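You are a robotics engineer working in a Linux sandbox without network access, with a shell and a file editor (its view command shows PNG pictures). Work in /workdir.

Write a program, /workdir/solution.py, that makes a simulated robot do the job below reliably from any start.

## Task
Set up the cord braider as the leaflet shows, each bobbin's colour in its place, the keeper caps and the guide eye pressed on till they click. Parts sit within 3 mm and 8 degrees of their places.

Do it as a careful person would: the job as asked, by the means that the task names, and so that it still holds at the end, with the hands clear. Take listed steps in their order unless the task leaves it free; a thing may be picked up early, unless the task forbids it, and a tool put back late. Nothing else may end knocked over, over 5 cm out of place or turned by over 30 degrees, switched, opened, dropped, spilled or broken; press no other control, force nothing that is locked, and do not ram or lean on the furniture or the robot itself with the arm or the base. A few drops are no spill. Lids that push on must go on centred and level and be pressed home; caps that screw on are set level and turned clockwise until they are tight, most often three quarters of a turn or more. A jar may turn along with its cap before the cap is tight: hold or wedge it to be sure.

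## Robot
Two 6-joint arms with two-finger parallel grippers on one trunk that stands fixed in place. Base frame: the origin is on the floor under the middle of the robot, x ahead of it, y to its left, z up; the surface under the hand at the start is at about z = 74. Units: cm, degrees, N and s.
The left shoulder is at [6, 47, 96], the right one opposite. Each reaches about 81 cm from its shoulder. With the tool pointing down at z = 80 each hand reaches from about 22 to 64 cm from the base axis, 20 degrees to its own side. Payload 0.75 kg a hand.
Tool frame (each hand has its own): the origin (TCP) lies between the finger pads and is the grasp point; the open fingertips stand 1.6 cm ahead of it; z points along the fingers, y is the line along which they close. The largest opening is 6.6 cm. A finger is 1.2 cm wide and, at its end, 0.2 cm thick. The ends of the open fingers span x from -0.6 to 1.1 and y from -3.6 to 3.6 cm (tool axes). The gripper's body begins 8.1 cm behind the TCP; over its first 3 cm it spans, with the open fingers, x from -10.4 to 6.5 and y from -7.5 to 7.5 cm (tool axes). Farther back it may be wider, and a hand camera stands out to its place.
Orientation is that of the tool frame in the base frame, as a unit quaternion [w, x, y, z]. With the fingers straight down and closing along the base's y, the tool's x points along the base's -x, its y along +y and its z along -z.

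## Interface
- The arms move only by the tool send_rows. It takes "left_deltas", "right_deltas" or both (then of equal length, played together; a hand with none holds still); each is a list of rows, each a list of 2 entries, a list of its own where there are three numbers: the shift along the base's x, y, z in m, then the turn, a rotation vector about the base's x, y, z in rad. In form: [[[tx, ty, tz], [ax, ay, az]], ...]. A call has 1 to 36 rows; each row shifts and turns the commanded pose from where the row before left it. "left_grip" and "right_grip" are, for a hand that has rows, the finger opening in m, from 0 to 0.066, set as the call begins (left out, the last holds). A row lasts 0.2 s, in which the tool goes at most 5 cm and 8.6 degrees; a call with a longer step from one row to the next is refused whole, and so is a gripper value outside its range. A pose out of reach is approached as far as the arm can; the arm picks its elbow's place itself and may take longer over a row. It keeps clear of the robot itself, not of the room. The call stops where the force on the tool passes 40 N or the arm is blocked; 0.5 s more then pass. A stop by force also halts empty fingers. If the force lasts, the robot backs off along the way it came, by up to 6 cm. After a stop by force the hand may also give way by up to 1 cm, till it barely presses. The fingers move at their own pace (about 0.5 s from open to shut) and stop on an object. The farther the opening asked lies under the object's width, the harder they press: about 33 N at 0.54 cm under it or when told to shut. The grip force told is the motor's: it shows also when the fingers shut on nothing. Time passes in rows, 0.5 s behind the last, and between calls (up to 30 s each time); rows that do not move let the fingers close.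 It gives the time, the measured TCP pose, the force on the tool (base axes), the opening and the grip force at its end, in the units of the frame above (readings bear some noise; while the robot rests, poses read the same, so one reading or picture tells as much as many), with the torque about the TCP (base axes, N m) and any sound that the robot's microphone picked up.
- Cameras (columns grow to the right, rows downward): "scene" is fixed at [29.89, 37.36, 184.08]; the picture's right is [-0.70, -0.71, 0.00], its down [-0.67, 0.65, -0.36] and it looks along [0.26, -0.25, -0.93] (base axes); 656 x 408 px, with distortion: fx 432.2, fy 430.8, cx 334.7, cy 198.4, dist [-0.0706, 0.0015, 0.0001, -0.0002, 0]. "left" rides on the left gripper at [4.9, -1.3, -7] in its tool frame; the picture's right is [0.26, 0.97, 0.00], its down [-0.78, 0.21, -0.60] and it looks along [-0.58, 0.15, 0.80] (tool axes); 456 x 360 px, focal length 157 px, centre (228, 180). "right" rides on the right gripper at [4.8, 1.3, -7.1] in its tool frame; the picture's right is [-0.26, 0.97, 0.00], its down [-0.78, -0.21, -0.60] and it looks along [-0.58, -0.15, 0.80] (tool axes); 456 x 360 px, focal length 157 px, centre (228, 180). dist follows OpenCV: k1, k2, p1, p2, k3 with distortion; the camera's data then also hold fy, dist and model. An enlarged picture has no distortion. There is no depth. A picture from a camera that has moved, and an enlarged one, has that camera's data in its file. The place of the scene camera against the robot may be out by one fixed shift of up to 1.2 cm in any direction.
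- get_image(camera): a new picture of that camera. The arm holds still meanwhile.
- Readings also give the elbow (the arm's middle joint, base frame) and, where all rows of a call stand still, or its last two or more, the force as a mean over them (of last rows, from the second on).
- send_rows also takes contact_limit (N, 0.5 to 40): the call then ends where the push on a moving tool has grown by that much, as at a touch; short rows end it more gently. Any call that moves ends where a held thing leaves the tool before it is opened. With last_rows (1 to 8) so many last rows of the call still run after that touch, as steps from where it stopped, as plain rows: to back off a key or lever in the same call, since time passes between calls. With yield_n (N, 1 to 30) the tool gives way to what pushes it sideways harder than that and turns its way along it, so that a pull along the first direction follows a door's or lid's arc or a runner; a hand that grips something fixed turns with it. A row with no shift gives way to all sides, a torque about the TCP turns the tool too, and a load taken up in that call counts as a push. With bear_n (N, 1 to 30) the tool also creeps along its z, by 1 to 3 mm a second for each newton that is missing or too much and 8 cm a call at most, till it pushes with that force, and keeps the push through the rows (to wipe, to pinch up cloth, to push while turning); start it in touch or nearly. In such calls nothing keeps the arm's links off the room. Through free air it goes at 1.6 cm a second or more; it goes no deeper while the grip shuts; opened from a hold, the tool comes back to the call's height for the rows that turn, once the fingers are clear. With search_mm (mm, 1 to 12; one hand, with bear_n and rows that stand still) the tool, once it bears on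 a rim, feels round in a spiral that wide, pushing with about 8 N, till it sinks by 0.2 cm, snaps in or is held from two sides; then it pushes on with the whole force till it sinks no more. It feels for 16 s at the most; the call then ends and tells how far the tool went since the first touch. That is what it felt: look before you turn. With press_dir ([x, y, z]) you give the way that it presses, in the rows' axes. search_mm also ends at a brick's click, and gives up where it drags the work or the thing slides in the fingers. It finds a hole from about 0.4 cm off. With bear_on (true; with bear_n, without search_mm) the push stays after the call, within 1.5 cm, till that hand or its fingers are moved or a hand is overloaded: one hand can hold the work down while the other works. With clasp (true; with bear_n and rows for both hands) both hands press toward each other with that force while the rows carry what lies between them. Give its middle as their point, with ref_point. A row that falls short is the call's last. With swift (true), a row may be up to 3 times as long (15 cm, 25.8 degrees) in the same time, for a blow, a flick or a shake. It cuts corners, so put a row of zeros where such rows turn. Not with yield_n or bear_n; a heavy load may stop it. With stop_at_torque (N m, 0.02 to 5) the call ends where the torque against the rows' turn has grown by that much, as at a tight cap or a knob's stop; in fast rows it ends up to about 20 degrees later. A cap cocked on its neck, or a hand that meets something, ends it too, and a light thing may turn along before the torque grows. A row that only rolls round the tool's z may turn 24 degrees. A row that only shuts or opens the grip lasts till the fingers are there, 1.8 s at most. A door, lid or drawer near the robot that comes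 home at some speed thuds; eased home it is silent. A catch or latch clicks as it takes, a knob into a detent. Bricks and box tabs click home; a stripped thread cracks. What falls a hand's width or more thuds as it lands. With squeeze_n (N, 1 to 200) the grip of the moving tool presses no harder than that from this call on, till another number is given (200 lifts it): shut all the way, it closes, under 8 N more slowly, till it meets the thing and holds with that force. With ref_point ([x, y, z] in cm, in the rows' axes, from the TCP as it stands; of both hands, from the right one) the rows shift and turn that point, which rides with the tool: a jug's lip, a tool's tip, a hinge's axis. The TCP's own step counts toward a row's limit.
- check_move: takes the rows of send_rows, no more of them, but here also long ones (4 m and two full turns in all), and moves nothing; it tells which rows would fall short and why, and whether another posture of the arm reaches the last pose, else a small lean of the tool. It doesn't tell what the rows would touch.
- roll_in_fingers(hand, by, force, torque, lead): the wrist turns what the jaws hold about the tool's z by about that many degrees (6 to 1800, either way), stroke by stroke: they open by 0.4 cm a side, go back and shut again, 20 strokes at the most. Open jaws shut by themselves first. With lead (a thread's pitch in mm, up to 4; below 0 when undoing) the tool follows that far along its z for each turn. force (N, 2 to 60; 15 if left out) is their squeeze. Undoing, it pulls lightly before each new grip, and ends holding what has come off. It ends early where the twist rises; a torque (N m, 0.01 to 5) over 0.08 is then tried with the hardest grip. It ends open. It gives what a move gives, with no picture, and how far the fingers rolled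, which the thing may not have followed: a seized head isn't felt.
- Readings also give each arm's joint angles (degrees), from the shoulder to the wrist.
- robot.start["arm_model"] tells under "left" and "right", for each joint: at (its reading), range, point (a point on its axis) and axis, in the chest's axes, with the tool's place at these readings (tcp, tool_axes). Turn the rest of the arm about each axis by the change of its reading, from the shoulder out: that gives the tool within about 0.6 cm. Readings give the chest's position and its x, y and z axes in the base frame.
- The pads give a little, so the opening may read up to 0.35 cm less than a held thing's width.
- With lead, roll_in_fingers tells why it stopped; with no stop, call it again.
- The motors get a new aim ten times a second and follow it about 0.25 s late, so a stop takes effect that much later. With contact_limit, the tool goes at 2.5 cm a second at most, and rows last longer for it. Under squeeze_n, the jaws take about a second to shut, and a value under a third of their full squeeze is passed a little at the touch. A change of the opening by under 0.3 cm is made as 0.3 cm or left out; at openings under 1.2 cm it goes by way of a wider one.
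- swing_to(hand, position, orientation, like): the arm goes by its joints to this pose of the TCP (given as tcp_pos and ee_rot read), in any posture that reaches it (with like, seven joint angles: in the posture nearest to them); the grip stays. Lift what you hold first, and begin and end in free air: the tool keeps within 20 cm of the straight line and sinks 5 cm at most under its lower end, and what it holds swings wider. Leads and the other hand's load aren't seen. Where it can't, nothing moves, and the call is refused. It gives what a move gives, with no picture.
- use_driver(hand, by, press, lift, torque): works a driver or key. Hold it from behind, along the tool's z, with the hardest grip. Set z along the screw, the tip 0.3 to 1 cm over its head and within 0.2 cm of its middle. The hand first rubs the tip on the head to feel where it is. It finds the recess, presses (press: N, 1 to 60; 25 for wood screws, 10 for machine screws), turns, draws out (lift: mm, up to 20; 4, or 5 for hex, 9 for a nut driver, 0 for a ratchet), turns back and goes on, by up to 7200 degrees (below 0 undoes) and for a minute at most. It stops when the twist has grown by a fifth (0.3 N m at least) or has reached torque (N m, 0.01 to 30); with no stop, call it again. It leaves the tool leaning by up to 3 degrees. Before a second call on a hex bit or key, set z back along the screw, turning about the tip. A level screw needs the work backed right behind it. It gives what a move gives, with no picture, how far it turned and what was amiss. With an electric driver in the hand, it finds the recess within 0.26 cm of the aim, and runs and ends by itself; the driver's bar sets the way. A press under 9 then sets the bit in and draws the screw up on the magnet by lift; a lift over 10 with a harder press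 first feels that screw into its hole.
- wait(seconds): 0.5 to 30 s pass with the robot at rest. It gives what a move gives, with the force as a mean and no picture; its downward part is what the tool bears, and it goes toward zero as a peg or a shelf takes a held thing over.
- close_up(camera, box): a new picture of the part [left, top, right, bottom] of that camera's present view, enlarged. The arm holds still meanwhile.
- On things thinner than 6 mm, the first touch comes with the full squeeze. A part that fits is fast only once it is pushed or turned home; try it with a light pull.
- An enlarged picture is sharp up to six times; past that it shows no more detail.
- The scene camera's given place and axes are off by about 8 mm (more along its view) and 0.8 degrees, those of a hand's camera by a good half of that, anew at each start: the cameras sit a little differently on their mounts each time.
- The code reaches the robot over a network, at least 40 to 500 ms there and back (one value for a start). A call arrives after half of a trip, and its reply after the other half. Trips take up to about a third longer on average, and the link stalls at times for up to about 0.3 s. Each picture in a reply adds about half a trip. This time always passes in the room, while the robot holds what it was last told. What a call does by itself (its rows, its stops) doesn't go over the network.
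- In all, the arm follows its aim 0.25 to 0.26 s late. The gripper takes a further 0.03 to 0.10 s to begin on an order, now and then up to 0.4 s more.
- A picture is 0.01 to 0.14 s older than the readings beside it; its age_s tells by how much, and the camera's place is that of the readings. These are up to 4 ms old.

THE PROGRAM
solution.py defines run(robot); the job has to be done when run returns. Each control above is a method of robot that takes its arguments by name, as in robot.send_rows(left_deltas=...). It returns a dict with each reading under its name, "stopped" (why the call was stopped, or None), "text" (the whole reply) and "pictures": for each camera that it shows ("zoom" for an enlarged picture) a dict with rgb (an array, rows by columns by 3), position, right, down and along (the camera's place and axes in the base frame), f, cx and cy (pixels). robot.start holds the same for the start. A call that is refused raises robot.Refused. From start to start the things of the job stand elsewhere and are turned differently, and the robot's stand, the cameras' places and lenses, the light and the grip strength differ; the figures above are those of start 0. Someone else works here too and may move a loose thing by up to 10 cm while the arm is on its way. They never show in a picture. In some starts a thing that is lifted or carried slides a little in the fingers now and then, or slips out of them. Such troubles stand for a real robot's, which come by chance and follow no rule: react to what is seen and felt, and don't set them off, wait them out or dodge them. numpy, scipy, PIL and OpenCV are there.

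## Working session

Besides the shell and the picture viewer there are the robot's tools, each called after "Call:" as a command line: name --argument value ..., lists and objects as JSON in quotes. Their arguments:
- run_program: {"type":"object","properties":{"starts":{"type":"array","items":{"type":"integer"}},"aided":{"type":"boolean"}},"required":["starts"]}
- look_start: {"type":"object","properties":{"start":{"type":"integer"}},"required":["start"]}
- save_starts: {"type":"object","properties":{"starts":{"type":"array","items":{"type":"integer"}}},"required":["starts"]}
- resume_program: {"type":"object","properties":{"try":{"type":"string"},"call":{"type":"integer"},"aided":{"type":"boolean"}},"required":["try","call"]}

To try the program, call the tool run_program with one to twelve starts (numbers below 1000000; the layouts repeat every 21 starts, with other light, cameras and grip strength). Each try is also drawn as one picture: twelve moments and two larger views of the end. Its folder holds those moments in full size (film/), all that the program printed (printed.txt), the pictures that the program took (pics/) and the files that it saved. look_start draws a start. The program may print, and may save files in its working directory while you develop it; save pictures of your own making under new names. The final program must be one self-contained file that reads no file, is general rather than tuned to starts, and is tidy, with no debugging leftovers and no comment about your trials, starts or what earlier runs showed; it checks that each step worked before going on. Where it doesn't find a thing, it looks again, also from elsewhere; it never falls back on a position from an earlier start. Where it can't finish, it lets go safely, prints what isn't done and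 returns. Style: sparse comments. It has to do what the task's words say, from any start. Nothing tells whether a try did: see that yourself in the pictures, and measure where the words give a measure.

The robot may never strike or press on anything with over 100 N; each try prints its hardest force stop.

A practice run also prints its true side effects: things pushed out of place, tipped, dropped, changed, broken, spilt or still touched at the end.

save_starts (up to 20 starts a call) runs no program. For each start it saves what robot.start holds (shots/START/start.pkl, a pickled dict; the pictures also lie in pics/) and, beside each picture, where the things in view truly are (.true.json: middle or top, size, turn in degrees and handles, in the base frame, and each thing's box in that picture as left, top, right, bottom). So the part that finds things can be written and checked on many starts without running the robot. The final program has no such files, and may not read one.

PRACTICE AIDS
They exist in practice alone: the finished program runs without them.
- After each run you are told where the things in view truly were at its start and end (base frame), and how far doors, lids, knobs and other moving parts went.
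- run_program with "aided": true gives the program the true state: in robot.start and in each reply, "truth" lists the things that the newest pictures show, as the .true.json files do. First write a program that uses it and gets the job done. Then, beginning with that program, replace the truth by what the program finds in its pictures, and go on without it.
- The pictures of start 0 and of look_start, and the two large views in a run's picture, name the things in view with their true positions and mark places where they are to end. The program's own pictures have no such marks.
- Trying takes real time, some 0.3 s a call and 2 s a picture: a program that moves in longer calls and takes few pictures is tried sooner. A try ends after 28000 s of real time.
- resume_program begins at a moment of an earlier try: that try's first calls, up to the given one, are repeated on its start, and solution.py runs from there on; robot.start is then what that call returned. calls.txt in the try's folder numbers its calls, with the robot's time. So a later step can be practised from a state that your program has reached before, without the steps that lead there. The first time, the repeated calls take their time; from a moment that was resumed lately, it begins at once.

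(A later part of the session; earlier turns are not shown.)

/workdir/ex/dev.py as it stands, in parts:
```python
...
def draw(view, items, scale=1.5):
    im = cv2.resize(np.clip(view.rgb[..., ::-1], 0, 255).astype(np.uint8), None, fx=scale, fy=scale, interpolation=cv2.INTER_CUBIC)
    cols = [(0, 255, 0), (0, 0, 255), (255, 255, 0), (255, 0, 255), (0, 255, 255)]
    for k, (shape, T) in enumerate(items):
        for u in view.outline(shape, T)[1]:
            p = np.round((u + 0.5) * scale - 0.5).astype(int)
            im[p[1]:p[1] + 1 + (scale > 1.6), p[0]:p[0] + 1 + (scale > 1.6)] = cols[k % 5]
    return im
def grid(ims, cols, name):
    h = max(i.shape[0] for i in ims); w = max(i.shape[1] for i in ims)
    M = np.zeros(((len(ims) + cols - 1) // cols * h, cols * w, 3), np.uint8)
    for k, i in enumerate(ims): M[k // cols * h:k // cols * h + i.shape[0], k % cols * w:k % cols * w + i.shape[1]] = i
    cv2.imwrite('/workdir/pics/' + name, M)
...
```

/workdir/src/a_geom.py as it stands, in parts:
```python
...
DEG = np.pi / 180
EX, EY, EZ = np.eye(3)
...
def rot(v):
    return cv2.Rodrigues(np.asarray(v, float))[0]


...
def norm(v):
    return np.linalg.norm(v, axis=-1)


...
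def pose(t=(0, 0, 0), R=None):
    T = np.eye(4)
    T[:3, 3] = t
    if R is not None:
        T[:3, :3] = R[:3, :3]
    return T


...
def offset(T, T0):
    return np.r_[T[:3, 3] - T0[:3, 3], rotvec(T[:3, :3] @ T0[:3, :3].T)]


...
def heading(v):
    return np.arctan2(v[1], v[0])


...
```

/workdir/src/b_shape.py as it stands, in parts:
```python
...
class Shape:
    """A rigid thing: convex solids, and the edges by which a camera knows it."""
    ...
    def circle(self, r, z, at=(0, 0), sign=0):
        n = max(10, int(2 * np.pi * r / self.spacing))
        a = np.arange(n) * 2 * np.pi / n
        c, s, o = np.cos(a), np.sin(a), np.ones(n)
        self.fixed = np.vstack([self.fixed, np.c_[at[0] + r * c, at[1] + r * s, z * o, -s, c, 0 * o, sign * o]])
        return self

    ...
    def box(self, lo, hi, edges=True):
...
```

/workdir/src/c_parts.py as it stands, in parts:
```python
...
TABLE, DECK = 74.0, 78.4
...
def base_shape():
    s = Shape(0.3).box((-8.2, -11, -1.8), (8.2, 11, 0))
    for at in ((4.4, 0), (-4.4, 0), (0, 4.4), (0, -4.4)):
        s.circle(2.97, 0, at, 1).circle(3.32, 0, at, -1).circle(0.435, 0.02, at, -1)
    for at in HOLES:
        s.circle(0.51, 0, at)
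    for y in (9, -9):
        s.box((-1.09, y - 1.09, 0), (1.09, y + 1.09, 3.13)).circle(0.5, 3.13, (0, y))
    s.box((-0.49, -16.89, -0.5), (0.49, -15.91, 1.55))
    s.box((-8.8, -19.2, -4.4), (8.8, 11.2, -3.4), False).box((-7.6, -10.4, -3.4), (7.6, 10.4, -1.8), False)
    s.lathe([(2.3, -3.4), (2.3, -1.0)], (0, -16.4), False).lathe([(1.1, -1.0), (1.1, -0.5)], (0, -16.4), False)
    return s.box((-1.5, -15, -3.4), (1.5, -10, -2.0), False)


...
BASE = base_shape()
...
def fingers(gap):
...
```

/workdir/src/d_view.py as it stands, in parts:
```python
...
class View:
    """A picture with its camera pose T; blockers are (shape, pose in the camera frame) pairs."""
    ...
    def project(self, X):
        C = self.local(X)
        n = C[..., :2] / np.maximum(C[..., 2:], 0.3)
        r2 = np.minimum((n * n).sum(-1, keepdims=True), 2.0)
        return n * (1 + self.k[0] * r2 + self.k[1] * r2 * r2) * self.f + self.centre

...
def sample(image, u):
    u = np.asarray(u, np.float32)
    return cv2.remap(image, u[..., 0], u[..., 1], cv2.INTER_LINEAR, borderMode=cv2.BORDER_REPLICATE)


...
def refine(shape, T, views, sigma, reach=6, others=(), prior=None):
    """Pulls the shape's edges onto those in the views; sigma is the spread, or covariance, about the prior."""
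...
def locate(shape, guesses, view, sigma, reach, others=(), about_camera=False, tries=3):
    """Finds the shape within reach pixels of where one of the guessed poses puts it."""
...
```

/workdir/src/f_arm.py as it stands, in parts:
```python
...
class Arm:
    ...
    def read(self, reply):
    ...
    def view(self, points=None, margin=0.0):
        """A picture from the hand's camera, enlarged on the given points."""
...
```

```bash
cd /workdir; cat src/d_view.py src/e_kin.py src/f_arm.py
```

```text
# ---------------------------------------------------------------- pictures

class View:
    """A picture with its camera pose T; blockers are (shape, pose in the camera frame) pairs."""

    def __init__(self, picture, T=None, blockers=()):
        self.rgb = np.asarray(picture["rgb"], np.float32)
        self.f = np.array([picture["f"], picture.get("fy", picture["f"])])
        self.centre = np.array([picture["cx"], picture["cy"]]) - 0.5
        self.k = picture["dist"][:2] if "dist" in picture else (0, 0)
        self.size = np.array(self.rgb.shape[1::-1])
        self.T = camera_pose(picture) if T is None else T
        self.blockers = list(blockers)
        self.tone = np.log(cv2.GaussianBlur(self.rgb, (0, 0), 0.7) + 0.6 * np.median(self.rgb) + 10)

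    def local(self, X):
        return (np.asarray(X, float) - self.T[:3, 3]) @ self.T[:3, :3]

    def project(self, X):
        C = self.local(X)
        n = C[..., :2] / np.maximum(C[..., 2:], 0.3)
        r2 = np.minimum((n * n).sum(-1, keepdims=True), 2.0)
        return n * (1 + self.k[0] * r2 + self.k[1] * r2 * r2) * self.f + self.centre

    def ray(self, u):
        n = m = (np.asarray(u, float) - self.centre) / self.f
        for _ in range(6):
            r2 = (n * n).sum(-1, keepdims=True)
            n = m / (1 + self.k[0] * r2 + self.k[1] * r2 * r2)
        return unit(np.concatenate([n, np.ones_like(n[..., :1])], -1) @ self.T[:3, :3].T)

    def on_level(self, u, z):
        d = self.ray(u)
        return self.T[:3, 3] + d * (z - self.T[2, 3]) / np.minimum(d[..., 2:], -1e-3)

    def inside(self, u, margin=2):
        return np.all((u >= margin) & (u <= self.size - 1 - margin), axis=-1)

    def shows(self, X, others=()):
        C = self.local(X)
        seen = self.inside(self.project(X)) & (C[:, 2] > 1)
        skin = 2.5 / self.f[0]
        for shape, T in self.blockers + [(s, inv(self.T) @ P) for s, P in others]:
            back = inv(T)
            seen[seen] = ~shape.hides(back[:3, 3], apply(back, C[seen]), -skin * norm(T[:3, 3]))
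        return seen

    def outline(self, shape, T, others=()):
        """World points, pixels, picture normals and contrast signs of the visible edges."""
        rows = shape.edges(apply(inv(T), self.T[:3, 3]))
        rows = rows[self.shows(apply(T, rows[:, :3]), others)]
        X = apply(T, rows[:, :3])
        u = self.project(X)
        t = unit(self.project(X + 0.01 * rows[:, 3:6] @ T[:3, :3].T) - u)
        return X, u, np.c_[-t[:, 1], t[:, 0]], rows[:, 6]

    def steps(self, u, n, sign, reach):
        """Offsets and strengths of the colour steps along each normal."""
        s = np.arange(-reach - 2, reach + 3)
        line = u[:, None] + s[None, :, None] * n[:, None]
        side = 1.5 * np.c_[-n[:, 1], n[:, 0]][:, None]
        a, b, c = (sample(self.tone, line + k * side) for k in (-1, 0, 1))
        mean = (a + b + c) / 3
        g = (mean[:, 2:] - mean[:, :-2]) / 2
        m = norm(g) * (g.sum(-1) * sign[:, None] >= 0)
        lo, mid, hi = m[:, :-2], m[:, 1:-1], m[:, 2:]
        peak = (mid > lo) & (mid >= hi) & (mid > 0.012) & (norm(a - c)[:, 2:-2] / 3 < 0.6 * mid + 0.005)
        shift = np.clip(0.5 * (hi - lo) / np.maximum(2 * mid - lo - hi, 1e-6), -0.5, 0.5)
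        return s[2:-2] + shift, peak * mid ** 2 / (mid ** 2 + 0.04 ** 2)


def camera_pose(picture):
    axes = np.array([picture["right"], picture["down"], picture["along"]], float).T
    return pose(picture["position"], rot(rotvec(axes)))


def sample(image, u):
    u = np.asarray(u, np.float32)
    return cv2.remap(image, u[..., 0], u[..., 1], cv2.INTER_LINEAR, borderMode=cv2.BORDER_REPLICATE)


class Fit:
    """A fitted pose, the share of its visible edges that were found, their count, and how firmly they hold it."""

    def __init__(self, T, share=0.0, count=0, info=np.zeros((6, 6)), pull=np.zeros(6)):
        self.T, self.share, self.count, self.info, self.pull = T, share, count, info, pull


def edge_terms(shape, T, view, reach, others=()):
    X, u, n, sign = view.outline(shape, T, others)
    if len(X) == 0:
        return np.zeros((0, 6)), np.zeros((0, 2 * reach + 1)), np.zeros((0, 2 * reach + 1))
    G = np.stack([((view.project(X + 0.01 * e) - u) * n).sum(1) * 100 for e in np.eye(3)], 1)
    return (np.c_[G, np.cross(X - T[:3, 3], G)], *view.steps(u, n, sign, reach))


def refine(shape, T, views, sigma, reach=6, others=(), prior=None):
    """Pulls the shape's edges onto those in the views; sigma is the spread, or covariance, about the prior."""
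    prior = T if prior is None else prior
    stiff = np.linalg.inv(sigma) if np.ndim(sigma) == 2 else np.diag(1 / np.square(sigma))
    for span in (reach, max(3, reach // 2), 3):
        J, where, strength = map(np.vstack, zip(*[edge_terms(shape, T, v, span, others) for v in views]))
        if len(J) < 8:
            return Fit(T)
        d, pull = np.zeros(6), offset(prior, T)
        for width in np.geomspace(span / 2, 0.6, 6):
            w = strength * np.exp(-0.5 * ((where - (J @ d)[:, None]) / width) ** 2)
            w /= w.sum(1, keepdims=True) + 0.25
            info = J.T @ (J * w.sum(1)[:, None])
            d = np.linalg.solve(info + stiff, J.T @ (w * where).sum(1) + stiff @ pull)
        T = nudged(T, d)
    found = (strength * (np.abs(where - (J @ d)[:, None]) < 1.3)).max(1)
    return Fit(T, float(np.minimum(found / 0.35, 1).mean()), len(J), info, stiff @ offset(T, prior))


def slide(shape, T, view, reach, others=(), keep=3):
    """The best places for the shape when slid across the picture by up to reach pixels: (score, pixel, moved pixel)."""
    X, u, n, sign = view.outline(shape, T, others)
    if len(X) < 8:
        return []
    pick = np.linspace(0, len(X) - 1, min(len(X), 160)).astype(int)
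    u, n, sign = u[pick], n[pick], sign[pick]
    step = max(1.5, reach / 22)
    tone = cv2.GaussianBlur(view.tone, (0, 0), 0.6 * step)
    gx, gy = (cv2.Sobel(tone, cv2.CV_32F, *o, scale=step / 8) for o in ((1, 0), (0, 1)))
    s = np.arange(-round(reach / step), round(reach / step) + 1) * step
    shifts = np.stack(np.meshgrid(s, s), -1).reshape(-1, 2)
    at = u[:, None] + shifts
    ax, ay = sample(gx, at), sample(gy, at)
    nx, ny = n.astype(np.float32).T[:, :, None, None]
    across, along = ax * nx + ay * ny, ay * nx - ax * ny
    m = np.maximum(norm(across) - 1.5 * norm(along), 0) * (across.sum(-1) * sign[:, None] >= 0) * view.inside(at)
    score = (m / (m + 0.05)).mean(0).reshape(len(s), len(s)).astype(np.float32)
    peaks = np.flatnonzero(score >= cv2.dilate(score, np.ones((5, 5))))
    peaks = peaks[np.argsort(-score.flat[peaks])[:keep]]
    return [(score.flat[i], u.mean(0), u.mean(0) + shifts[i]) for i in peaks]


def locate(shape, guesses, view, sigma, reach, others=(), about_camera=False, tries=3):
    """Finds the shape within reach pixels of where one of the guessed poses puts it."""
    guesses, eye = np.reshape(guesses, (-1, 4, 4)), view.T[:3, 3]
    found = [(*s, T) for T in guesses for s in slide(shape, T, view, reach, others)]
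    fits = [Fit(guesses[0])]
    for _, u0, u1, T in sorted(found, key=lambda s: -s[0])[:tries]:
        moved = pose(eye, swing(view.ray(u0), view.ray(u1))) @ pose(-eye) @ T
        start = moved if about_camera else pose(moved[:3, 3], T)
        fits.append(refine(shape, start, [view], sigma, int(np.clip(reach / 4, 4, 10)), others))
    return max(fits, key=lambda f: f.share * min(f.count, 60))


# ---------------------------------------------------------------- arm kinematics

UPPER, CRANK_ANGLE, FORE, HAND = np.hypot(5.955, 30), np.arctan2(5.955, 30), 30.0, 19.98


def euler_zy(a, b):
    ca, sa, cb, sb = np.cos(a), np.sin(a), np.cos(b), np.sin(b)
    return np.stack([ca * cb, -sa, ca * sb, sa * cb, ca, sa * sb, -sb, 0 * sa, cb], -1).reshape(*np.shape(a), 3, 3)


def forward(shoulder, q):
    """Tool pose, Jacobian (shift, turn) and the points on the joints' axes."""
    upper, fore = euler_zy(q[0], q[1]), euler_zy(q[0], q[1] + q[2])
    wrist = fore @ euler_zy(q[3], q[4])
    elbow = shoulder + upper @ [5.955, 0, 30]
    centre = elbow + FORE * fore[:, 2]
    tcp = centre + HAND * wrist[:, 2]
    axes = np.array([EZ, upper[:, 1], upper[:, 1], fore[:, 2], wrist[:, 1], wrist[:, 2]])
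    points = np.array([shoulder, shoulder, elbow, centre, centre, centre])
    return pose(tcp, wrist @ rot(q[5] * EZ)), np.vstack([np.cross(axes, tcp - points).T, axes.T]), points


def inverse(shoulder, T):
    """Joint angles, with the wrist bent downward, for a stack of tool poses; NaN where out of reach."""
    d = T[..., :3, 3] - HAND * T[..., :3, 2] - shoulder
    c = ((d * d).sum(-1) - UPPER ** 2 - FORE ** 2) / (2 * UPPER * FORE)
    bend = np.arccos(np.where(np.abs(c) < 1, c, np.nan))
    waist = np.arctan2(d[..., 1], d[..., 0])
    lift = np.arctan2(norm(d[..., :2]), d[..., 2]) - np.arctan2(FORE * np.sin(bend), UPPER + FORE * np.cos(bend))
    W = np.swapaxes(euler_zy(waist, lift + bend), -1, -2) @ T[..., :3, :3]
    return np.stack([waist, lift - CRANK_ANGLE, bend + CRANK_ANGLE, np.arctan2(W[..., 1, 2], W[..., 0, 2]),
                     np.arccos(np.clip(W[..., 2, 2], -1, 1)), np.arctan2(W[..., 2, 1], -W[..., 2, 0])], -1)


def flipped(q):
    return wrap(q * [1, 1, 1, 1, -1, 1] + [0, 0, 0, np.pi, 0, np.pi])


# ---------------------------------------------------------------- arm control

DEAD_BAND = np.array([0.35, 0.9, -0.6, 0.3, 0.3, 0.3]) * DEG
JOINT_LOW = np.array([-120, -60, 33, -150, 14, -165]) * DEG
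JOINT_HIGH = np.array([120, 66, 158, 150, 118, 165]) * DEG
# Calibration state: shoulder shift, joint offsets, camera mount, and joint errors that fade with travel.
SHOULDER, ZERO, MOUNT, LOCAL = slice(0, 3), slice(3, 9), slice(9, 15), slice(15, 21)
LOCAL_SPREAD = np.array([0.12, 0.2, 0.25, 0.3, 0.4, 0.3]) * DEG
CALIBRATION_SPREAD = np.r_[[0.9] * 3, np.array([1.5, 2, 2.5, 3, 3.5, 3]) * DEG, [0.4] * 3, [0.4 * DEG] * 3, LOCAL_SPREAD]
FIT_FLOOR = np.diag(np.r_[[0.015] * 3, [0.05 * DEG] * 3] ** 2)


class Trouble(Exception):
    """A step did not go as planned."""


class Lost(Trouble):
    """The held part left the fingers."""


def lever(r):
    """Takes a small motion about one point to the same motion about a point r away."""
    A = np.eye(6)
    A[:3, 3:] = np.cross(np.eye(3), r).T
    return A


class Arm:
    """One arm. Joint angles are as read; poses are true ones, by a calibration learnt from its camera."""

    def __init__(self, robot, name):
        self.robot, self.name = robot, name
        self.side = 1 if name == "left" else -1
        model = robot.start["arm_model"][name]
        self.shoulder = np.add(robot.start["chest position"], model["point"][1])
        self.x, self.P = np.zeros(21), np.diag(CALIBRATION_SPREAD ** 2)
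        self.q = None
        self.read(robot.start)
        self.aim = self.q.copy()
        picture = robot.start["pictures"][name]
        self.given_mount = inv(forward(self.shoulder, self.q)[0]) @ camera_pose(picture)
        self.lens = View(picture)
        self.held, self.hold, self.clicks = None, None, 0

    def read(self, reply):
        name = self.name
        q = np.radians(reply[name + "_joint angles"])[[0, 1, 3, 4, 5, 6]] * np.array([1, 0, 0, 1, 0, 1]).choose(
            [1, -self.side])
        w, *xyz = reply[name + "_ee_rot"]
        T, J, _ = forward(self.shoulder, q)
        weight = 1 / np.r_[[0.01] * 3, [0.001] * 3]
        miss = offset(pose(reply[name + "_tcp_pos"], Rotation.from_quat([*xyz, w]).as_matrix()), T)
        A = J * weight[:, None]
        q = q + np.linalg.solve(A.T @ A + np.eye(6) / 0.0006 ** 2, A.T @ (miss * weight))
        if self.q is not None:
            fade = np.ones(21)
            fade[LOCAL] = np.exp(-norm(q - self.q) / 1.2 - 0.01)
            self.x *= fade
            self.P = self.P * np.outer(fade, fade) + np.diag((1 - fade ** 2) * CALIBRATION_SPREAD ** 2)
        self.q, self.gap = q, reply[name + "_finger_gap"]
        self.force = np.array(reply.get(name + "_mean force", reply[name + "_contact_force"]))

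    def chain(self, q=None):
        return forward(self.shoulder + self.x[SHOULDER], (self.q if q is None else q) + self.x[ZERO] + self.x[LOCAL])

    def tool(self, q=None):
        return self.chain(q)[0]

    def mount(self):
        return nudged(self.given_mount, self.x[MOUNT])

    def camera(self):
        return self.tool() @ self.mount()

    def joints(self, T):
        return inverse(self.shoulder + self.x[SHOULDER], T) - self.x[ZERO] - self.x[LOCAL]

    def reaches(self, T, spare=0.0):
        q = self.joints(T)
        return np.all((q >= JOINT_LOW + spare) & (q <= JOINT_HIGH - spare), axis=-1)

    def sensitivity(self, point):
        """How the calibration moves a point that rides with the camera."""
        T, J, _ = self.chain()
        H = np.zeros((6, 21))
        H[:3, SHOULDER] = np.eye(3)
        H[:, ZERO] = H[:, LOCAL] = lever(point - T[:3, 3]) @ J
        H[:, MOUNT] = lever(point - self.camera()[:3, 3]) @ np.kron(np.eye(2), T[:3, :3])
        return H

    def learn(self, H, fit, expected, floor=FIT_FLOOR):
        """Kalman update from a thing seen at fit.T that is known to be at expected; H moves its seen pose."""
        soften = np.linalg.inv(np.eye(6) + fit.info @ floor)
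        info, drive = soften @ fit.info, soften @ (fit.info @ offset(expected, fit.T) - fit.pull)
        gain = self.P @ H.T @ np.linalg.inv(np.eye(6) + info @ H @ self.P @ H.T)
        self.x = self.x + gain @ drive
        self.P = self.P - gain @ info @ H @ self.P

    def send(self, path, gap=None, **options):
        """Runs one row for each set of joint angles in path."""
        for first in range(0, len(path), 36):
            part = path[first:first + 36]
            poses = [forward(self.shoulder, q)[0] for q in [self.aim, *part]]
            steps = [offset(b, a) for a, b in zip(poses, poses[1:])]
            call = {self.name + "_deltas": [[(d[:3] / 100).tolist(), d[3:].round(9).tolist()] for d in steps]}
            if gap is not None:
                call[self.name + "_grip"] = float(np.clip(gap, 0, OPEN)) / 100
            reply = self.robot.send_rows(**call, **options)
            self.read(reply)
            self.aim = np.array(part[-1])
            self.clicks += len(re.findall("click", reply["text"]))
            if reply["stopped"] or "out of reach" in reply["text"]:
                self.aim = self.q.copy()
                raise Trouble(reply["stopped"] or "the %s hand fell short" % self.name)

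    def ramp(self, goal, speed=4.0, start=None):
        start = self.aim if start is None else start
        a, b = (forward(self.shoulder, q)[0] for q in (start, goal))
        n = max(norm(offset(b, a)[:3]) / speed, np.abs(goal - start).max() / (1.6 * speed * DEG), 1)
        for n in range(int(np.ceil(n)), 400):
            path = [start + (goal - start) * k / n for k in range(n + 1)]
            poses = [forward(self.shoulder, q)[0] for q in path]
            steps = np.array([offset(b, a) for a, b in zip(poses, poses[1:])])
            if norm(steps[:, :3]).max() < 1.15 * speed and norm(steps[:, 3:]).max() < 8 * DEG:
                break
        return path[1:]

    def line(self, T, speed=1.5):
        start = self.tool(self.aim)
        d = offset(T, start)
        n = int(np.ceil(max(norm(d[:3]) / speed, norm(d[3:]) / (3 * DEG), 1)))
        path = [self.joints(nudged(start, d * k / n)) for k in range(1, n + 1)]
        if not np.isfinite(path).all() or np.abs(np.diff([self.aim, *path], axis=0)).max() > 25 * DEG:
            raise Trouble("no straight way for the %s hand" % self.name)
        return path

    def settle(self, path, gap=None):
        """Runs the path, then works the joints' friction loose with a dying wiggle."""
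        wiggle = [path[-1] + (-1) ** k * a * DEAD_BAND for k, a in enumerate(np.linspace(2.2, 0.3, 8))]
        self.send([*path, *wiggle, path[-1]], gap)
        self.aim = self.q.copy()

    def go(self, T, within=0.1, speed=1.5, gap=None, tries=4):
        """Goes straight to T and corrects till the readings are within that distance of it."""
        for _ in range(tries):
            self.settle(self.line(T, speed), gap)
            miss = offset(T, self.tool())
            if norm(miss[:3] * [1, 1, 0.7]) < within and norm(miss[3:]) < 0.8 * DEG + 0.1 * within:
                break

    def grip(self, gap):
        self.send([self.aim] * 3, gap)

    def view(self, points=None, margin=0.0):
        """A picture from the hand's camera, enlarged on the given points."""
        self.lens.T = self.camera()
        if points is None:
            picture = self.robot.get_image(camera=self.name)["pictures"][self.name]
        else:
            picture = enlarge(self.robot, self.name, self.lens, points, margin)
        return View(picture, self.camera(), [(fingers(self.gap), inv(self.mount()))])


def enlarge(robot, name, lens, points, margin):
    points = np.reshape(points, (-1, 3))
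    u = np.clip(lens.project(points), 0, lens.size)
    pad = margin * lens.f[0] / max(lens.local(points)[:, 2].min(), 3)
    scale = np.clip(((np.ptp(u, axis=0) + 2 * pad) / lens.size).max(), 1 / 6, 1)
    half = lens.size * scale / 2
    middle = np.clip((u.min(0) + u.max(0)) / 2, half, lens.size - half)
    box = np.round(np.r_[middle - half, middle + half]).astype(int).tolist()
    return robot.close_up(camera=name, box=box)["pictures"]["zoom"]
```

```bash
cd /workdir; cat ex/dev.py ex/xlib.py ex/x4.py ex/fitbase.py ex/showlog.py; ls start0/pics; ls shots/0 shots/0/pics; cat shots/0/pics/*scene*.true.json | head -c 2500
```

```text
import glob, pickle, json
_src = ''.join(open(f).read() for f in sorted(glob.glob('/workdir/src/*.py')))
exec(compile(_src, 'SRC', 'exec'))
np.set_printoptions(suppress=True, precision=3, linewidth=200)
def draw(view, items, scale=1.5):
    im = cv2.resize(np.clip(view.rgb[..., ::-1], 0, 255).astype(np.uint8), None, fx=scale, fy=scale, interpolation=cv2.INTER_CUBIC)
    cols = [(0, 255, 0), (0, 0, 255), (255, 255, 0), (255, 0, 255), (0, 255, 255)]
    for k, (shape, T) in enumerate(items):
        for u in view.outline(shape, T)[1]:
            p = np.round((u + 0.5) * scale - 0.5).astype(int)
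            im[p[1]:p[1] + 1 + (scale > 1.6), p[0]:p[0] + 1 + (scale > 1.6)] = cols[k % 5]
    return im
def grid(ims, cols, name):
    h = max(i.shape[0] for i in ims); w = max(i.shape[1] for i in ims)
    M = np.zeros(((len(ims) + cols - 1) // cols * h, cols * w, 3), np.uint8)
    for k, i in enumerate(ims): M[k // cols * h:k // cols * h + i.shape[0], k % cols * w:k % cols * w + i.shape[1]] = i
    cv2.imwrite('/workdir/pics/' + name, M)
def tune(make, par, items, sigma, rounds=4, fixed=(), reach=4, psig=0.2):
    """items: list of [T, views]; adjusts dims of a parametric shape jointly with poses"""
    keys = [k for k in par if k not in fixed]
    for it in range(rounds):
        S = make(**par); H = np.eye(len(keys)) / psig ** 2; g = np.zeros(len(keys)); sh = []
        Ss = [make(**{**par, k: par[k] + 1e-4}) for k in keys]
        for item in items:
            f = refine(S, item[0], item[1], sigma, reach); item[0] = T = f.T; sh.append(f.share)
            Hs = np.zeros((6 + len(keys),) * 2); gs = np.zeros(6 + len(keys)); Hs[:6, :6] = np.diag(1 / np.array(sigma, float) ** 2)
            for v in item[1]:
                X, u, n, sg = v.outline(S, T)
                if len(X) < 5: continue
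                J, wh, st = edge_terms(S, T, v, reach)
                from scipy.spatial import cKDTree
                cols = []
                for S2 in Ss:
                    X2 = apply(T, S2.edges(apply(inv(T), v.T[:3, 3]))[:, :3]); dd, ii = cKDTree(X2).query(X)
                    cols.append(((v.project(X2[ii]) - u) * n).sum(1) * 1e4 * (dd < 1e-3))
                J = np.c_[J, np.array(cols).T]
                w = st * np.exp(-0.5 * (wh / (reach / 2 if it < rounds / 2 else 0.8)) ** 2); w /= w.sum(1, keepdims=True) + 0.25
                Hs += J.T @ (J * w.sum(1)[:, None]); gs += J.T @ (w * wh).sum(1)
            A = Hs[6:, :6] @ np.linalg.inv(Hs[:6, :6]); H += Hs[6:, 6:] - A @ Hs[:6, 6:]; g += gs[6:] - A @ gs[:6]
        d = np.linalg.solve(H, g)
        for k, x in zip(keys, d): par[k] += x
    print('share', np.mean(sh).round(3), {k: f'{par[k]:.3f}±{s:.3f}' for k, s in zip(keys, np.sqrt(np.diag(np.linalg.inv(H))))})
    return par
import pickle
SH = {'left': np.array([6, 47, 96.]), 'right': np.array([6, -47, 96.])}
DOWN = np.diag([-1., 1, -1])
def quat(q): return Rotation.from_quat([q[1], q[2], q[3], q[0]]).as_matrix()
LOG = []
class A:
    def __init__(s, robot, h):
        s.robot, s.h = robot, h; s.take(robot.start); s.cmd = s.T.copy(); s.qc = inverse(SH[h], s.cmd)
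    def take(s, r):
        h = s.h; s.r = r; s.T = pose(r[h + '_tcp_pos'], quat(r[h + '_ee_rot'])); s.gap = r[h + '_finger_gap']
        s.q = np.radians(r[h + '_joint angles'])[[0, 1, 3, 4, 5, 6]] * ([-1, 1, 1, -1, 1, -1] if h == 'left' else 1)
    def rows(s, Ts, tag='', grip=None, **kw):
        rows = []
        for T in Ts:
            d = offset(T, s.cmd); rows.append([(d[:3] / 100).tolist(), d[3:].tolist()]); s.cmd = T
        a = {s.h + '_deltas': rows}
        if grip is not None: a[s.h + '_grip'] = grip / 100
        r = s.robot.send_rows(**a, **kw); s.take(r)
        extra = [l for l in r['text'].split('\n') if not l.startswith(('left_', 'right_', 'chest', 'time')) and 'allow a turn' not in l]
        if extra: print(tag, extra)
        LOG.append(dict(kind='move', h=s.h, tag=tag, cmd=s.cmd, qc=s.qc.copy(), T=s.T, q=s.q, r={k: v for k, v in r.items() if k not in('pictures', 'truth')}))
        return r
    def joints(s, qs, **kw):
        s.qc = np.array(qs[-1]); return s.rows([forward(SH[s.h], q)[0] for q in qs], **kw)
    def go(s, T, still=1, step=3, **kw):
        q = inverse(SH[s.h], T); assert np.isfinite(q).all(), T
        if abs(q[3]) > np.pi / 2: q = flipped(q)
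        n = int(max(1, np.ceil(norm(T[:3, 3] - s.cmd[:3, 3]) / step * 1.2), np.ceil(np.abs(q - s.qc).max() / (4 * DEG)), np.ceil(norm(offset(T, s.cmd)[3:]) / (5 * DEG))))
        qs = [s.qc + (q - s.qc) * k / n for k in range(1, n + 1)] + [q] * still
        for i in range(0, len(qs), 36): r = s.joints(qs[i:i + 36], **kw)
        return r
    def pic(s, box=None, cam=None, tag=''):
        cam = cam or s.h
        r = s.robot.get_image(camera=cam) if box is None else s.robot.close_up(camera=cam, box=box)
        p = list(r['pictures'].values())[0]
        LOG.append(dict(kind='pic', h=s.h, cam=cam, pic=p, T=s.T, q=s.q, gap=s.gap, tag=tag, box=box, truth=r.get('truth')))
        return p

def look(a, X, zoom, tag='', M={}):
    if a.h not in M:
        st = a.robot.start; M[a.h] = inv(pose(st[a.h + '_tcp_pos'], quat(st[a.h + '_ee_rot']))) @ camera_pose(st['pictures'][a.h])
    v = apply(inv(a.T @ M[a.h]), X)
    u = v[:2] / v[2] * 157.4 + [228, 180]
    hw, hh = 228 / zoom, 180 / zoom
    u = np.clip(u, [hw, hh], [456 - hw, 360 - hh])
    return a.pic([int(u[0] - hw), int(u[1] - hh), int(u[0] + hw), int(u[1] + hh)], tag=tag)
def scene_look(a, X, zoom, tag=''):
    u = View(a.robot.start['pictures']['scene']).project(X)
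    hw, hh = 328 / zoom, 204 / zoom
    u = np.clip(u, [hw, hh], [656 - hw, 408 - hh])
    return a.pic([int(u[0] - hw), int(u[1] - hh), int(u[0] + hw), int(u[1] + hh)], cam='scene', tag=tag)
def tool(p, az=0, lean=0): return pose(p, rot(az * DEG * EZ) @ rot(-lean * DEG * EY) @ DOWN)
def run(robot):
    L, R = A(robot, 'left'), A(robot, 'right')
    things = robot.start['truth']
    L.go(tool((38, 14, 100), -30)); R.go(tool((36, -30, 100), 20))
    for g in (6.6, 4.5, 3.0, 1.9, 0.8, 0):
        for a in (L, R):
            a.rows([a.cmd] * 4, grip=g); a.pic(tag='finger'); look(a, apply(a.T, [0, 0, 0]), 2.4 if g > 3.5 else 4, 'fingerz')
    L.rows([L.cmd] * 3, grip=6.6); R.rows([R.cmd] * 3, grip=6.6)
    L.go(tool((32, 15, 103), 0)); R.go(tool((32, -18, 107), 60, 50), still=3)
    for az, g in ((0, 6.6), (-90, 6.6), (-90, 1.0), (45, 6.6)):
        L.go(tool((32, 15, 103), az), still=3, grip=g); look(R, [32, 15, 112], 2.3, 'hand')
    L.go(tool((25, 60, 105)))
    for name in ('hand crank', 'keeper cap', 'ceramic guide eye', 'gold cord bobbin'):
        X = np.array([t for t in things if t['name'] == name][0]['centre']); n = 0
        for az in (-20, 100, 20, 70, -50, 45):
            T = tool(np.r_[X[:2] - 8 * np.array([np.cos(az * DEG), np.sin(az * DEG)]), 85], az, 48); q = inverse(SH['right'], T)
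            if not np.isfinite(q).all() or not 25 < q[2] / DEG < 150 or abs(q[4]) < 0.3 or abs(q[3]) > 1.55 or abs(q[4]) > 1.8 or T[1, 3] > -12: continue
            R.go(nudged(T, np.r_[0, 0, 8, 0, 0, 0])); R.go(T, still=4); look(R, X, 3.5 if 'crank' in name or 'bobbin' in name else 6, name); R.go(nudged(T, np.r_[0, 0, 8, 0, 0, 0])); n += 1
            if n == 3: break
    R.go(tool((25, -60, 105)))
    for t in things:
        if t['name'] in ('hand crank', 'ceramic guide eye', 'gold cord bobbin'): scene_look(R, t['centre'], 6, 'scene ' + t['name'])
    pickle.dump(LOG, open('log.pkl', 'wb'))
exec(open('/workdir/ex/dev.py').read())
def make(g, ri, ro, h, hr, dx, dy, sy, sw, sz, sr, ky, kw, kz, kb, th, br, bz):
    s = Shape(0.35)
    s.box((-dx, -dy, -th), (dx, dy, 0))
    for at in ((g, 0), (-g, 0), (0, g), (0, -g)):
        s.circle(ri, 0, at, -1).circle(ro, 0, at, 1).circle(br, bz, at, 1)
    for at in itertools.product((h, -h), (h, -h)): s.circle(hr, 0, at)
    for y in (sy, -sy): s.box((-sw, y - sw, 0), (sw, y + sw, sz)).circle(sr, sz, (0, y))
    s.box((-kw, ky - kw, kb), (kw, ky + kw, kz))
    return s
par = dict(g=4.45, ri=3.05, ro=3.33, h=4.45, hr=0.62, dx=8.3, dy=11.0, sy=9.1, sw=1.1, sz=3.15, sr=0.65, ky=-16.5, kw=0.5, kz=1.5, kb=-0.4, th=1.6, br=0.5, bz=0.05)
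S = make(**par); items = []; ims = []; out = {}
for s in (7, 28):
    T0 = pose((49.5, 11.9, 78.4), rot(EZ * -0.008))
    for e in pickle.load(open(f'runs/004_start{s}/log.pkl', 'rb')):
        if e['kind'] == 'pic' and e['tag'] in ('cal', 'base'):
            v = View(e['pic'])
            f = locate(S, T0, v, [2, 2, 2, .1, .1, .1], 40 if e['tag'] == 'cal' else 60, about_camera=True)
            print(s, e['h'], e['tag'], round(f.share, 2), f.count, offset(f.T, T0) / [1, 1, 1, DEG, DEG, DEG]) if len(ims) % 6 == 0 else 0
            ims.append(draw(v, [(S, f.T)], 1.2))
            if f.share > 0.4: items.append([f.T, [v], s, e])
grid(ims[3::16], 3, 'a.png'); print(len(items), len(ims))
par = tune(make, par, items, [2, 2, 2, .1, .1, .1], fixed=('dy',), reach=3)
import sys, pickle, cv2, numpy as np
# usage: showlog.py run tagprefix cols scale gamma slice out
run, tag, cols, sc, gam, sl, out = sys.argv[1:8]
P = [(i, e) for i, e in enumerate(pickle.load(open(run + '/log.pkl', 'rb'))) if e['kind'] == 'pic' and any(e['tag'].startswith(t) for t in tag.split(','))]
P = eval('P[%s]' % sl); ims = []; cols = int(cols)
for i, e in P:
    im = (255 * (e['pic']['rgb'][..., ::-1] / 255.) ** float(gam)).astype(np.uint8); im = cv2.resize(im, None, fx=float(sc), fy=float(sc), interpolation=cv2.INTER_CUBIC)
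    cv2.putText(im, f"{i} {e['tag']} {e['h']} {e['gap']}", (3, 12), 0, 0.42, (0, 255, 255), 1); ims.append(im)
h = max(i.shape[0] for i in ims); w = max(i.shape[1] for i in ims)
M = np.zeros(((len(ims) + cols - 1) // cols * h, cols * w, 3), np.uint8)
for k, i in enumerate(ims): M[k // cols * h:k // cols * h + i.shape[0], k % cols * w:k % cols * w + i.shape[1]] = i
cv2.imwrite('/workdir/pics/' + out, M)
000_left.json
000_left.png
000_right.json
000_right.png
000_scene.json
000_scene.png
shots/0:
pics
start.pkl

shots/0/pics:
000_left.json
000_left.png
000_left.true.json
000_right.json
000_right.png
000_right.true.json
000_scene.json
000_scene.png
000_scene.true.json
{"time_s": 0.0, "things": [{"name": "bobbin carrier", "centre": [35.1, 13.9, 78.7], "size": [3.4, 3.4, 9.5], "yaw": -79.0, "tilt": 0, "foot_top_z": [74.0, 83.5], "box": [380, 268, 393, 283]}, {"name": "red cord bobbin", "centre": [49.1, -26.9, 76.6], "size": [3.9, 3.9, 5.2], "yaw": 27.0, "tilt": 0, "foot_top_z": [74.0, 79.2], "box": [443, 131, 461, 153]}, {"name": "bobbin carrier", "centre": [36.2, 28.6, 75.2], "size": [3.4, 3.4, 9.5], "yaw": 150.0, "tilt": 100, "foot_top_z": [72.4, 77.9], "box": [328, 298, 353, 331]}, {"name": "gold cord bobbin", "centre": [53.5, -36.1, 76.6], "size": [3.9, 3.9, 5.2], "yaw": 138.0, "tilt": 0, "foot_top_z": [74.0, 79.2], "box": [452, 104, 470, 124]}, {"name": "bobbin carrier", "centre": [63.7, 27.2, 78.7], "size": [3.4, 3.4, 9.5], "yaw": 129.0, "tilt": 0, "foot_top_z": [74.0, 83.5], "box": [267, 222, 280, 238]}, {"name": "red cord bobbin", "centre": [35.4, -31.9, 76.6], "size": [3.9, 3.9, 5.2], "yaw": 72.0, "tilt": 0, "foot_top_z": [74.0, 79.2], "box": [490, 153, 510, 173]}, {"name": "bobbin carrier", "centre": [56.3, 30.8, 78.7], "size": [3.4, 3.4, 9.5], "yaw": -125.0, "tilt":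 0, "foot_top_z": [74.0, 83.5], "box": [275, 253, 289, 268]}, {"name": "blue cord bobbin", "centre": [54.9, -8.4, 76.6], "size": [3.9, 3.9, 5.2], "yaw": -37.0, "tilt": 0, "foot_top_z": [74.0, 79.2], "box": [384, 159, 400, 178]}, {"name": "guide arch", "centre": [65.6, 48.3, 81.4], "size": [20.4, 2.8, 13.7], "yaw": -105.0, "tilt": 0, "foot_top_z": [74.6, 88.3], "box": [147, 246, 238, 300]}, {"name": "hand crank", "centre": [65.7, -17.1, 78.5], "size": [7.0, 2.4, 5.0], "yaw": -92.0, "tilt": 0, "foot_top_z": [76.0, 81.0], "box": [375, 110, 398, 136]}, {"name": "keeper cap", "centre": [38.9, -17.5, 74.7], "size": [1.9, 1.9, 1.5], "yaw": -159.0, "tilt": 0, "foot_top_z": [74.0, 75.5], "box": [451, 186, 459, 193]}, {"name": "keeper cap", "centre": [59.0, -26.9, 74.7], "size": [1.9, 1.9, 1.5], "yaw": 148.0, "tilt": 0, "foot_top_z": [74.0, 75.5], "box": [421, 120, 428, 127]}, {"name": "keeper cap", "centre": [45.0, -16.9, 74.7], "size": [1.9, 1.9, 1.5], "yaw": -137.0, "tilt": 0, "foot_top_z": [74.0, 75.5], "box": [434, 173, 442, 180]}, {"name": "keeper cap", "centre": [34.6, -15.3, 74.7], "size": [1.9, 1.9, 1.5], "yaw": -28.0, "tilt": 0, "foot_top_z": [74.0, 75.5], "box": [459, 201, 465, 209]}, {"name": "ceramic guide eye", "centre": [52.4, -17.6, 74.9], "size": [2.4, 2.3, 1.8], "yaw": 32.0, "tilt": 0, "foot_top_z": [74.0, 75.8], "box": [416, 152, 425, 161]},
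```

View /workdir/start0/pics/000_scene.png

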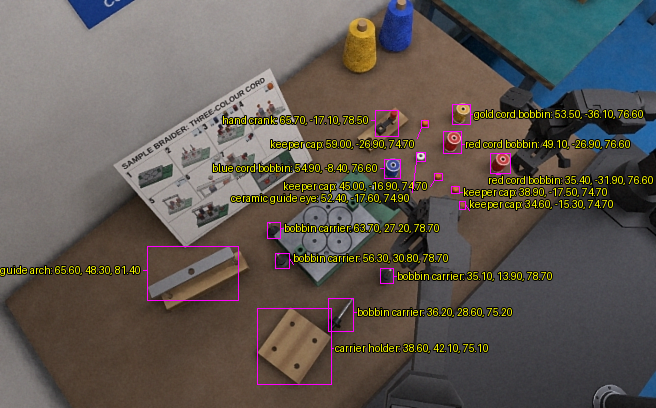

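```bash
cd /workdir; python -c "
import pickle
for s in ('004_start7',):
    L=pickle.load(open(f'runs/{s}/log.pkl','rb'))
    import collections
    print(collections.Counter((e['kind'],e['tag'],e['h']) for e in L))
"; python ex/showlog.py runs/004_start7 base 3 0.9 0.8 ::3 a.png; ls pics; python -c "
import json
for s in range(20):
    t=json.load(open(f'shots/{s}/pics/000_scene.true.json'))['things']
    print(s,' '.join(f\"{x['name'].split()[0][0] if 'bobbin' in x['name'].split()[-1] else {'bobbin carrier':'C','keeper cap':'k','ceramic guide eye':'E','guide arch':'A','hand crank':'H','carrier holder':'ch','arch holder':'ah','crank holder':'hh'}.get(x['name'],x['name'])}({x['centre'][0]:.0f},{x['centre'][1]:.0f})\"+('*' if x['tilt']>5 else '') for x in sorted(t,key=lambda x:x['name']) if 'holder' not in x['name'] or 'carrier' in x['name']))
"
```

```text
a.png
b.png
m0.png
m1.png
m2.png
0 b(55,-8) C(35,14) C(36,29)* C(64,27) C(56,31) ch(39,42) E(52,-18) g(54,-36) A(66,48) H(66,-17) k(39,-18) k(59,-27) k(45,-17) k(35,-15) r(49,-27) r(35,-32)
1 b(44,-38) C(28,23) C(43,7) C(55,23) C(38,35) ch(50,34) E(64,-10) g(35,3) A(67,32) H(58,-27) k(59,-48) k(28,-26) k(39,-32) k(66,-23) r(38,-11) r(46,-20)
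2 b(38,-49) C(39,13) C(63,0) C(35,-6) C(38,37) ch(45,24) E(63,-10) g(38,-38) A(62,27) H(57,-35) k(66,-18) k(50,-56) k(48,-38) k(62,-23) r(31,-28) r(42,-27)
3 b(27,-14) C(64,17) C(29,41) C(69,25) C(46,18) E(32,-2) g(68,-39) A(58,32) H(55,-35) k(62,2) k(46,-20) k(44,-25) k(65,-11) r(22,-25) r(40,-46)
4 b(34,-15) C(36,42) C(67,36) C(25,8) C(32,4) ch(45,29) E(44,-11) g(64,-25) A(57,28) H(53,-31) k(42,-38) k(39,-25) k(39,-21) k(42,-49) r(64,-42) r(73,-28)
5 b(64,5) C(36,12) C(62,18) C(31,26) C(28,38) ch(45,39) E(63,-22) g(44,-24) A(62,37) H(63,-9) k(29,0) k(38,-26) k(48,-40) k(57,-20) r(39,-17) r(31,-8)
6 b(64,-13) C(34,27) C(37,8) C(31,14) C(45,50) ch(45,34) E(59,-4) g(50,-21) A(62,38) H(63,-30) k(35,-7) k(25,-22) k(50,-28) k(52,-45) r(34,-14) r(41,-15)
7 b(48,-35) C(30,21) C(33,38) C(50,27) C(63,24) ch(45,39) E(62,9) g(32,5) A(58,42) H(55,-22) k(62,-9) k(46,-22) k(37,-20) k(33,-5) r(66,3) r(66,-31)
8 b(28,-8) C(53,44) C(28,10) C(35,7) C(47,16) ch(45,29) E(36,-26) g(31,-15) A(60,27) H(54,-32) k(67,-38) k(67,-23) k(66,-13) k(34,-22) r(70,-31) r(42,-23)
9 b(33,-8) C(26,46) C(27,21) C(48,50)* C(34,16) ch(44,38) E(52,-3) g(60,14) A(58,36) H(58,-20) k(38,-34) k(61,-33) k(31,-17) k(48,-36) r(40,-40) r(32,6)
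10 b(63,-55) C(35,28)* C(62,31) C(30,-5) C(47,8) ch(36,15) E(48,-30)* g(64,-21) A(60,13) H(64,-42) k(37,-50) k(32,-50) k(49,-39) k(51,-35) r(36,-37) r(33,-24)
11 b(44,-48) C(29,12) C(60,6) C(61,12) C(61,17) E(37,-23) g(64,-11) A(61,33) H(55,-28) k(67,-25) k(35,-31) k(56,-39) k(27,-12) r(24,-34) r(34,-37)
12 b(62,5) C(30,26) C(48,35) C(56,54)* C(34,37) E(45,-17) g(60,15) A(62,44) H(58,-12) k(53,-26) k(49,-2) k(42,-18) k(23,-6) r(39,-3) r(34,4)
13 b(49,-44) C(29,6) C(66,12) C(28,18) C(55,38) ch(45,29) E(35,-30) g(50,-30) A(64,33) H(58,-31) k(31,-13) k(34,-22) k(30,-27) k(29,-31) r(66,-36) r(30,-38)
14 b(46,-48) C(34,30) C(65,9) C(36,13) C(28,42) E(44,-13) g(69,-33) A(59,30) H(55,-28) k(50,-43) k(47,-54) k(37,-17) k(64,-16) r(64,-5) r(39,-28)
15 b(50,-20) C(63,15) C(72,40) C(34,27) C(41,47) E(42,-17) g(33,-42) A(59,37) H(63,-24) k(51,-29) k(45,-32) k(40,-24) k(46,-44) r(63,-10) r(37,1)
16 b(35,-27) C(35,30) C(39,19) C(57,14) C(58,4) ch(45,29) E(33,-12) g(33,-5) A(61,30) H(59,-36) k(46,-37) k(64,-17) k(40,-36) k(59,-23) r(38,-21) r(63,-9)
17 b(52,-50) C(48,20) C(34,24) C(54,23) C(70,35) E(54,-34) g(60,-37) A(62,34) H(63,-26) k(53,-30) k(34,-9) k(52,-16) k(56,-18) r(37,-36) r(70,-24)
18 b(34,-14) C(32,28) C(30,13) C(42,36) C(34,5) ch(45,19) E(60,-45) g(33,-31) A(62,20) H(55,-44) k(60,-21) k(61,-30) k(44,-38) k(72,-34) r(44,-44) r(38,-61)
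19 b(66,-19) C(58,17) C(46,20) C(64,26) C(28,5) ch(45,29) E(66,-30) g(34,-7) A(56,34) H(64,-35) k(46,-53) k(34,-33) k(68,-31) k(27,-37) r(43,-40) r(47,-28)Traceback (most recent call last):
  File "<string>", line 6, in <module>
    print(collections.Counter((e['kind'],e['tag'],e['h']) for e in L))
          ~~~~~~~~~~~~~~~~~~~^^^^^^^^^^^^^^^^^^^^^^^^^^^^^^^^^^^^^^^^
    self.update(iterable, **kwds)
    ~~~~~~~~~~~^^^^^^^^^^^^^^^^^^
    _count_elements(self, iterable)
    ~~~~~~~~~~~~~~~^^^^^^^^^^^^^^^^
  File "<string>", line 6, in <genexpr>
    print(collections.Counter((e['kind'],e['tag'],e['h']) for e in L))
                                         ~^^^^^^^
KeyError: 'tag'
```

View /workdir/pics/a.png

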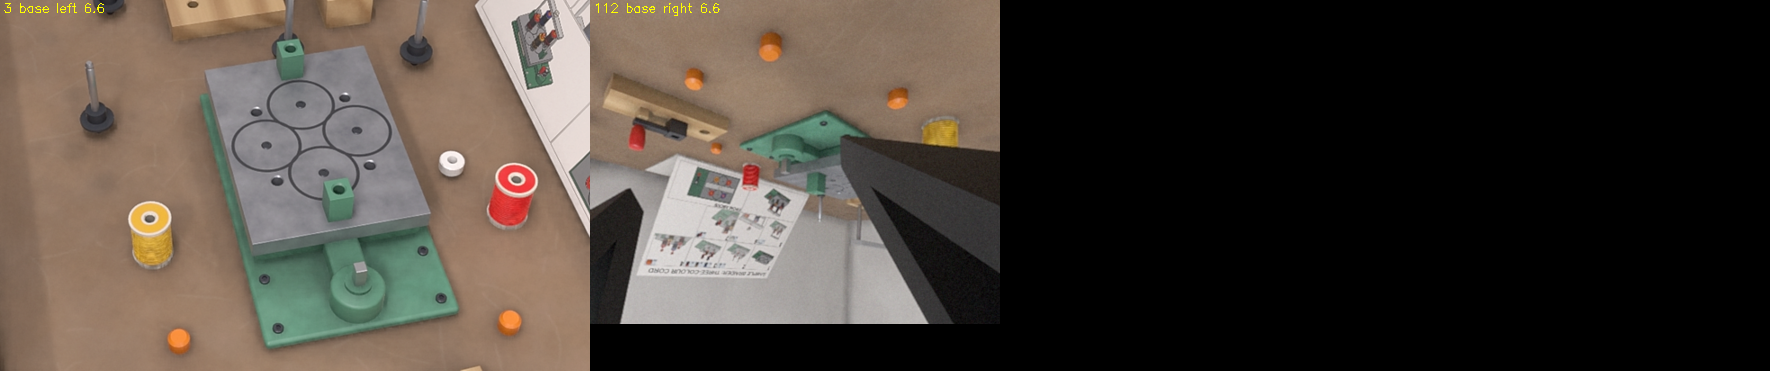

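```bash
cd /workdir; python - <<'E'
import re
s=open('src/c_parts.py').read()
s=s.replace("s.circle(2.97, 0, at, 1).circle(3.32, 0, at, -1).circle(0.435, 0.02, at, -1)","s.circle(2.97, 0, at, -1).circle(3.32, 0, at, 1).circle(0.435, 0.02, at, 1)")
open('src/c_parts.py','w').write(s)
E
cat > src/g_scene.py <<'E'
# ---------------------------------------------------------------- the fixed camera

def level_grid(x0, x1, y0, y1, z, step):
    x, y = np.meshgrid(np.arange(x0, x1, step), np.arange(y0, y1, step), indexing="ij")
    return np.stack([x, y, np.full_like(x, z)], -1)


def base_guesses(view):
    """Poses of the base at which its four dark rings show best."""
    step = 0.25
    X = level_grid(20, 80, -50, 50, DECK, step)
    tone = sample(view.tone.mean(-1), view.project(X))
    dark = np.clip(cv2.GaussianBlur(tone, (0, 0), 2.5) - tone, 0, 0.12)
    r = norm(np.mgrid[-16:17, -16:17].T) * step
    ring = np.exp(-((r - 3.15) / 0.25) ** 2) - 0.5 * np.exp(-((r - 3.15) / 0.5) ** 2)
    rings = cv2.filter2D(dark, -1, ring.astype(np.float32))
    found = []
    for a in np.arange(-45, 45, 3) * DEG:
        spokes = np.round([rot((a + k * np.pi / 2) * EZ)[:2, 0] * 4.4 / step for k in range(4)]).astype(int)
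        score = sum(np.roll(rings, tuple(s), (0, 1)) for s in spokes)
        found.append((score.max(), a, X.reshape(-1, 3)[score.argmax()]))
    _, a, at = max(found, key=lambda f: f[0])
    return [pose(at, rot((a + k * np.pi / 2) * EZ)) for k in range(4)]
E
cat > ex/t1.py <<'E'
exec(open('/workdir/ex/dev.py').read())
ims=[]; out={}
for s in range(20):
    st=pickle.load(open(f'shots/{s}/start.pkl','rb'))
    v=View(st['pictures']['scene'])
    fs=[refine(BASE,T,[v],[1,1,.3,.01,.01,.1],4) for T in base_guesses(v)]
    f=max(fs,key=lambda f:f.share)
    print(s,[round(g.share,2) for g in fs],f.T[:3,3].round(1),round(heading(f.T[:3,0])/DEG,1))
    out[s]=(*f.T[:2,3].round(1),round(heading(f.T[:3,0])/DEG,1))
pickle.dump(out,open('ex/bases.pkl','wb'))
E
python ex/t1.py
```

```text
0 [0.88, 0.56, 0.87, 0.57] [54.5 16.  77.6] -1.2
1 [0.77, 0.55, 0.77, 0.55] [53.9  7.8 78.2] -180.0
2 [0.75, 0.49, 0.73, 0.49] [49.6 -2.4 78.2] 0.0
3 [0.72, 0.57, 0.71, 0.58] [49.7  1.7 78.4] -0.3
4 [0.63, 0.55, 0.64, 0.55] [49.2  2.8 78.8] 179.8
5 [0.19, 0.16, 0.19, 0.16] [ 24.  -34.   78.4] -141.9
6 [0.83, 0.54, 0.81, 0.54] [49.1  7.2 79.7] 0.2
7 [0.71, 0.49, 0.71, 0.49] [49.7 11.3 78.5] -1.1
8 [0.82, 0.5, 0.82, 0.5] [49.7  3.6 78.5] -179.4
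9 [0.79, 0.56, 0.78, 0.56] [48.5 13.7 79. ] -0.4
10 [0.51, 0.38, 0.53, 0.38] [49.2 -7.4 79.9] -178.9
11 [0.84, 0.59, 0.83, 0.58] [52.   0.5 80.5] -0.1
12 [0.82, 0.58, 0.83, 0.58] [49.1 21.8 78.7] -179.5
13 [0.85, 0.58, 0.85, 0.58] [48.6  1.8 79.6] -0.9
14 [0.8, 0.55, 0.81, 0.55] [47.6  2.7 78.9] -179.8
15 [0.32, 0.32, 0.33, 0.31] [45.1 13.1 78.4] -180.0
16 [0.73, 0.6, 0.73, 0.59] [49.2  0.8 78.1] 0.2
17 [0.85, 0.6, 0.85, 0.59] [54.4  7.1 78.6] 179.6
18 [0.87, 0.53, 0.87, 0.53] [49.1 -5.8 77.8] 179.7
19 [0.87, 0.55, 0.87, 0.54] [52.8  2.4 78.4] -0.3
```

```bash
cd /workdir; cat > ex/t2.py <<'E'
exec(open('/workdir/ex/dev.py').read())
L=pickle.load(open('runs/007_start16/log.pkl','rb'))
H=Shape(0.25)
for lo,hi in HAND_BLOCKS: H.box(lo,hi)
H.hulls=[]
ims=[]; last={}
for e in L:
    if e['kind']=='move': last[e['h']]=e
    elif e['tag']=='hand':
        v=View(e['pic']); v.rgb=255*(v.rgb/255)**0.55
        T=last['left']['T']; g=last['left']['r']['left_finger_gap']
        F=fingers(g); F.hulls=[]
        f=locate(F,T,v,[1,1,1,.05,.05,.05],60,about_camera=True); print(f.share,offset(f.T,T))
        ims.append(draw(v,[(H,f.T),(F,f.T)],1.3))
grid(ims[:3],3,'a.png')
E
python ex/t2.py
```

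```text
0.33616459369659424 [ 6.58  -1.23   3.799  0.049 -0.115 -0.092]
0.4134703278541565 [ 5.148 -1.782 -4.745 -0.123 -0.128  0.076]
0.54347825050354 [ 7.054 -0.966  3.892  0.041 -0.216 -0.104]
0.39713209867477417 [ 4.558 -2.366 -3.552 -0.075 -0.121 -0.019]
```

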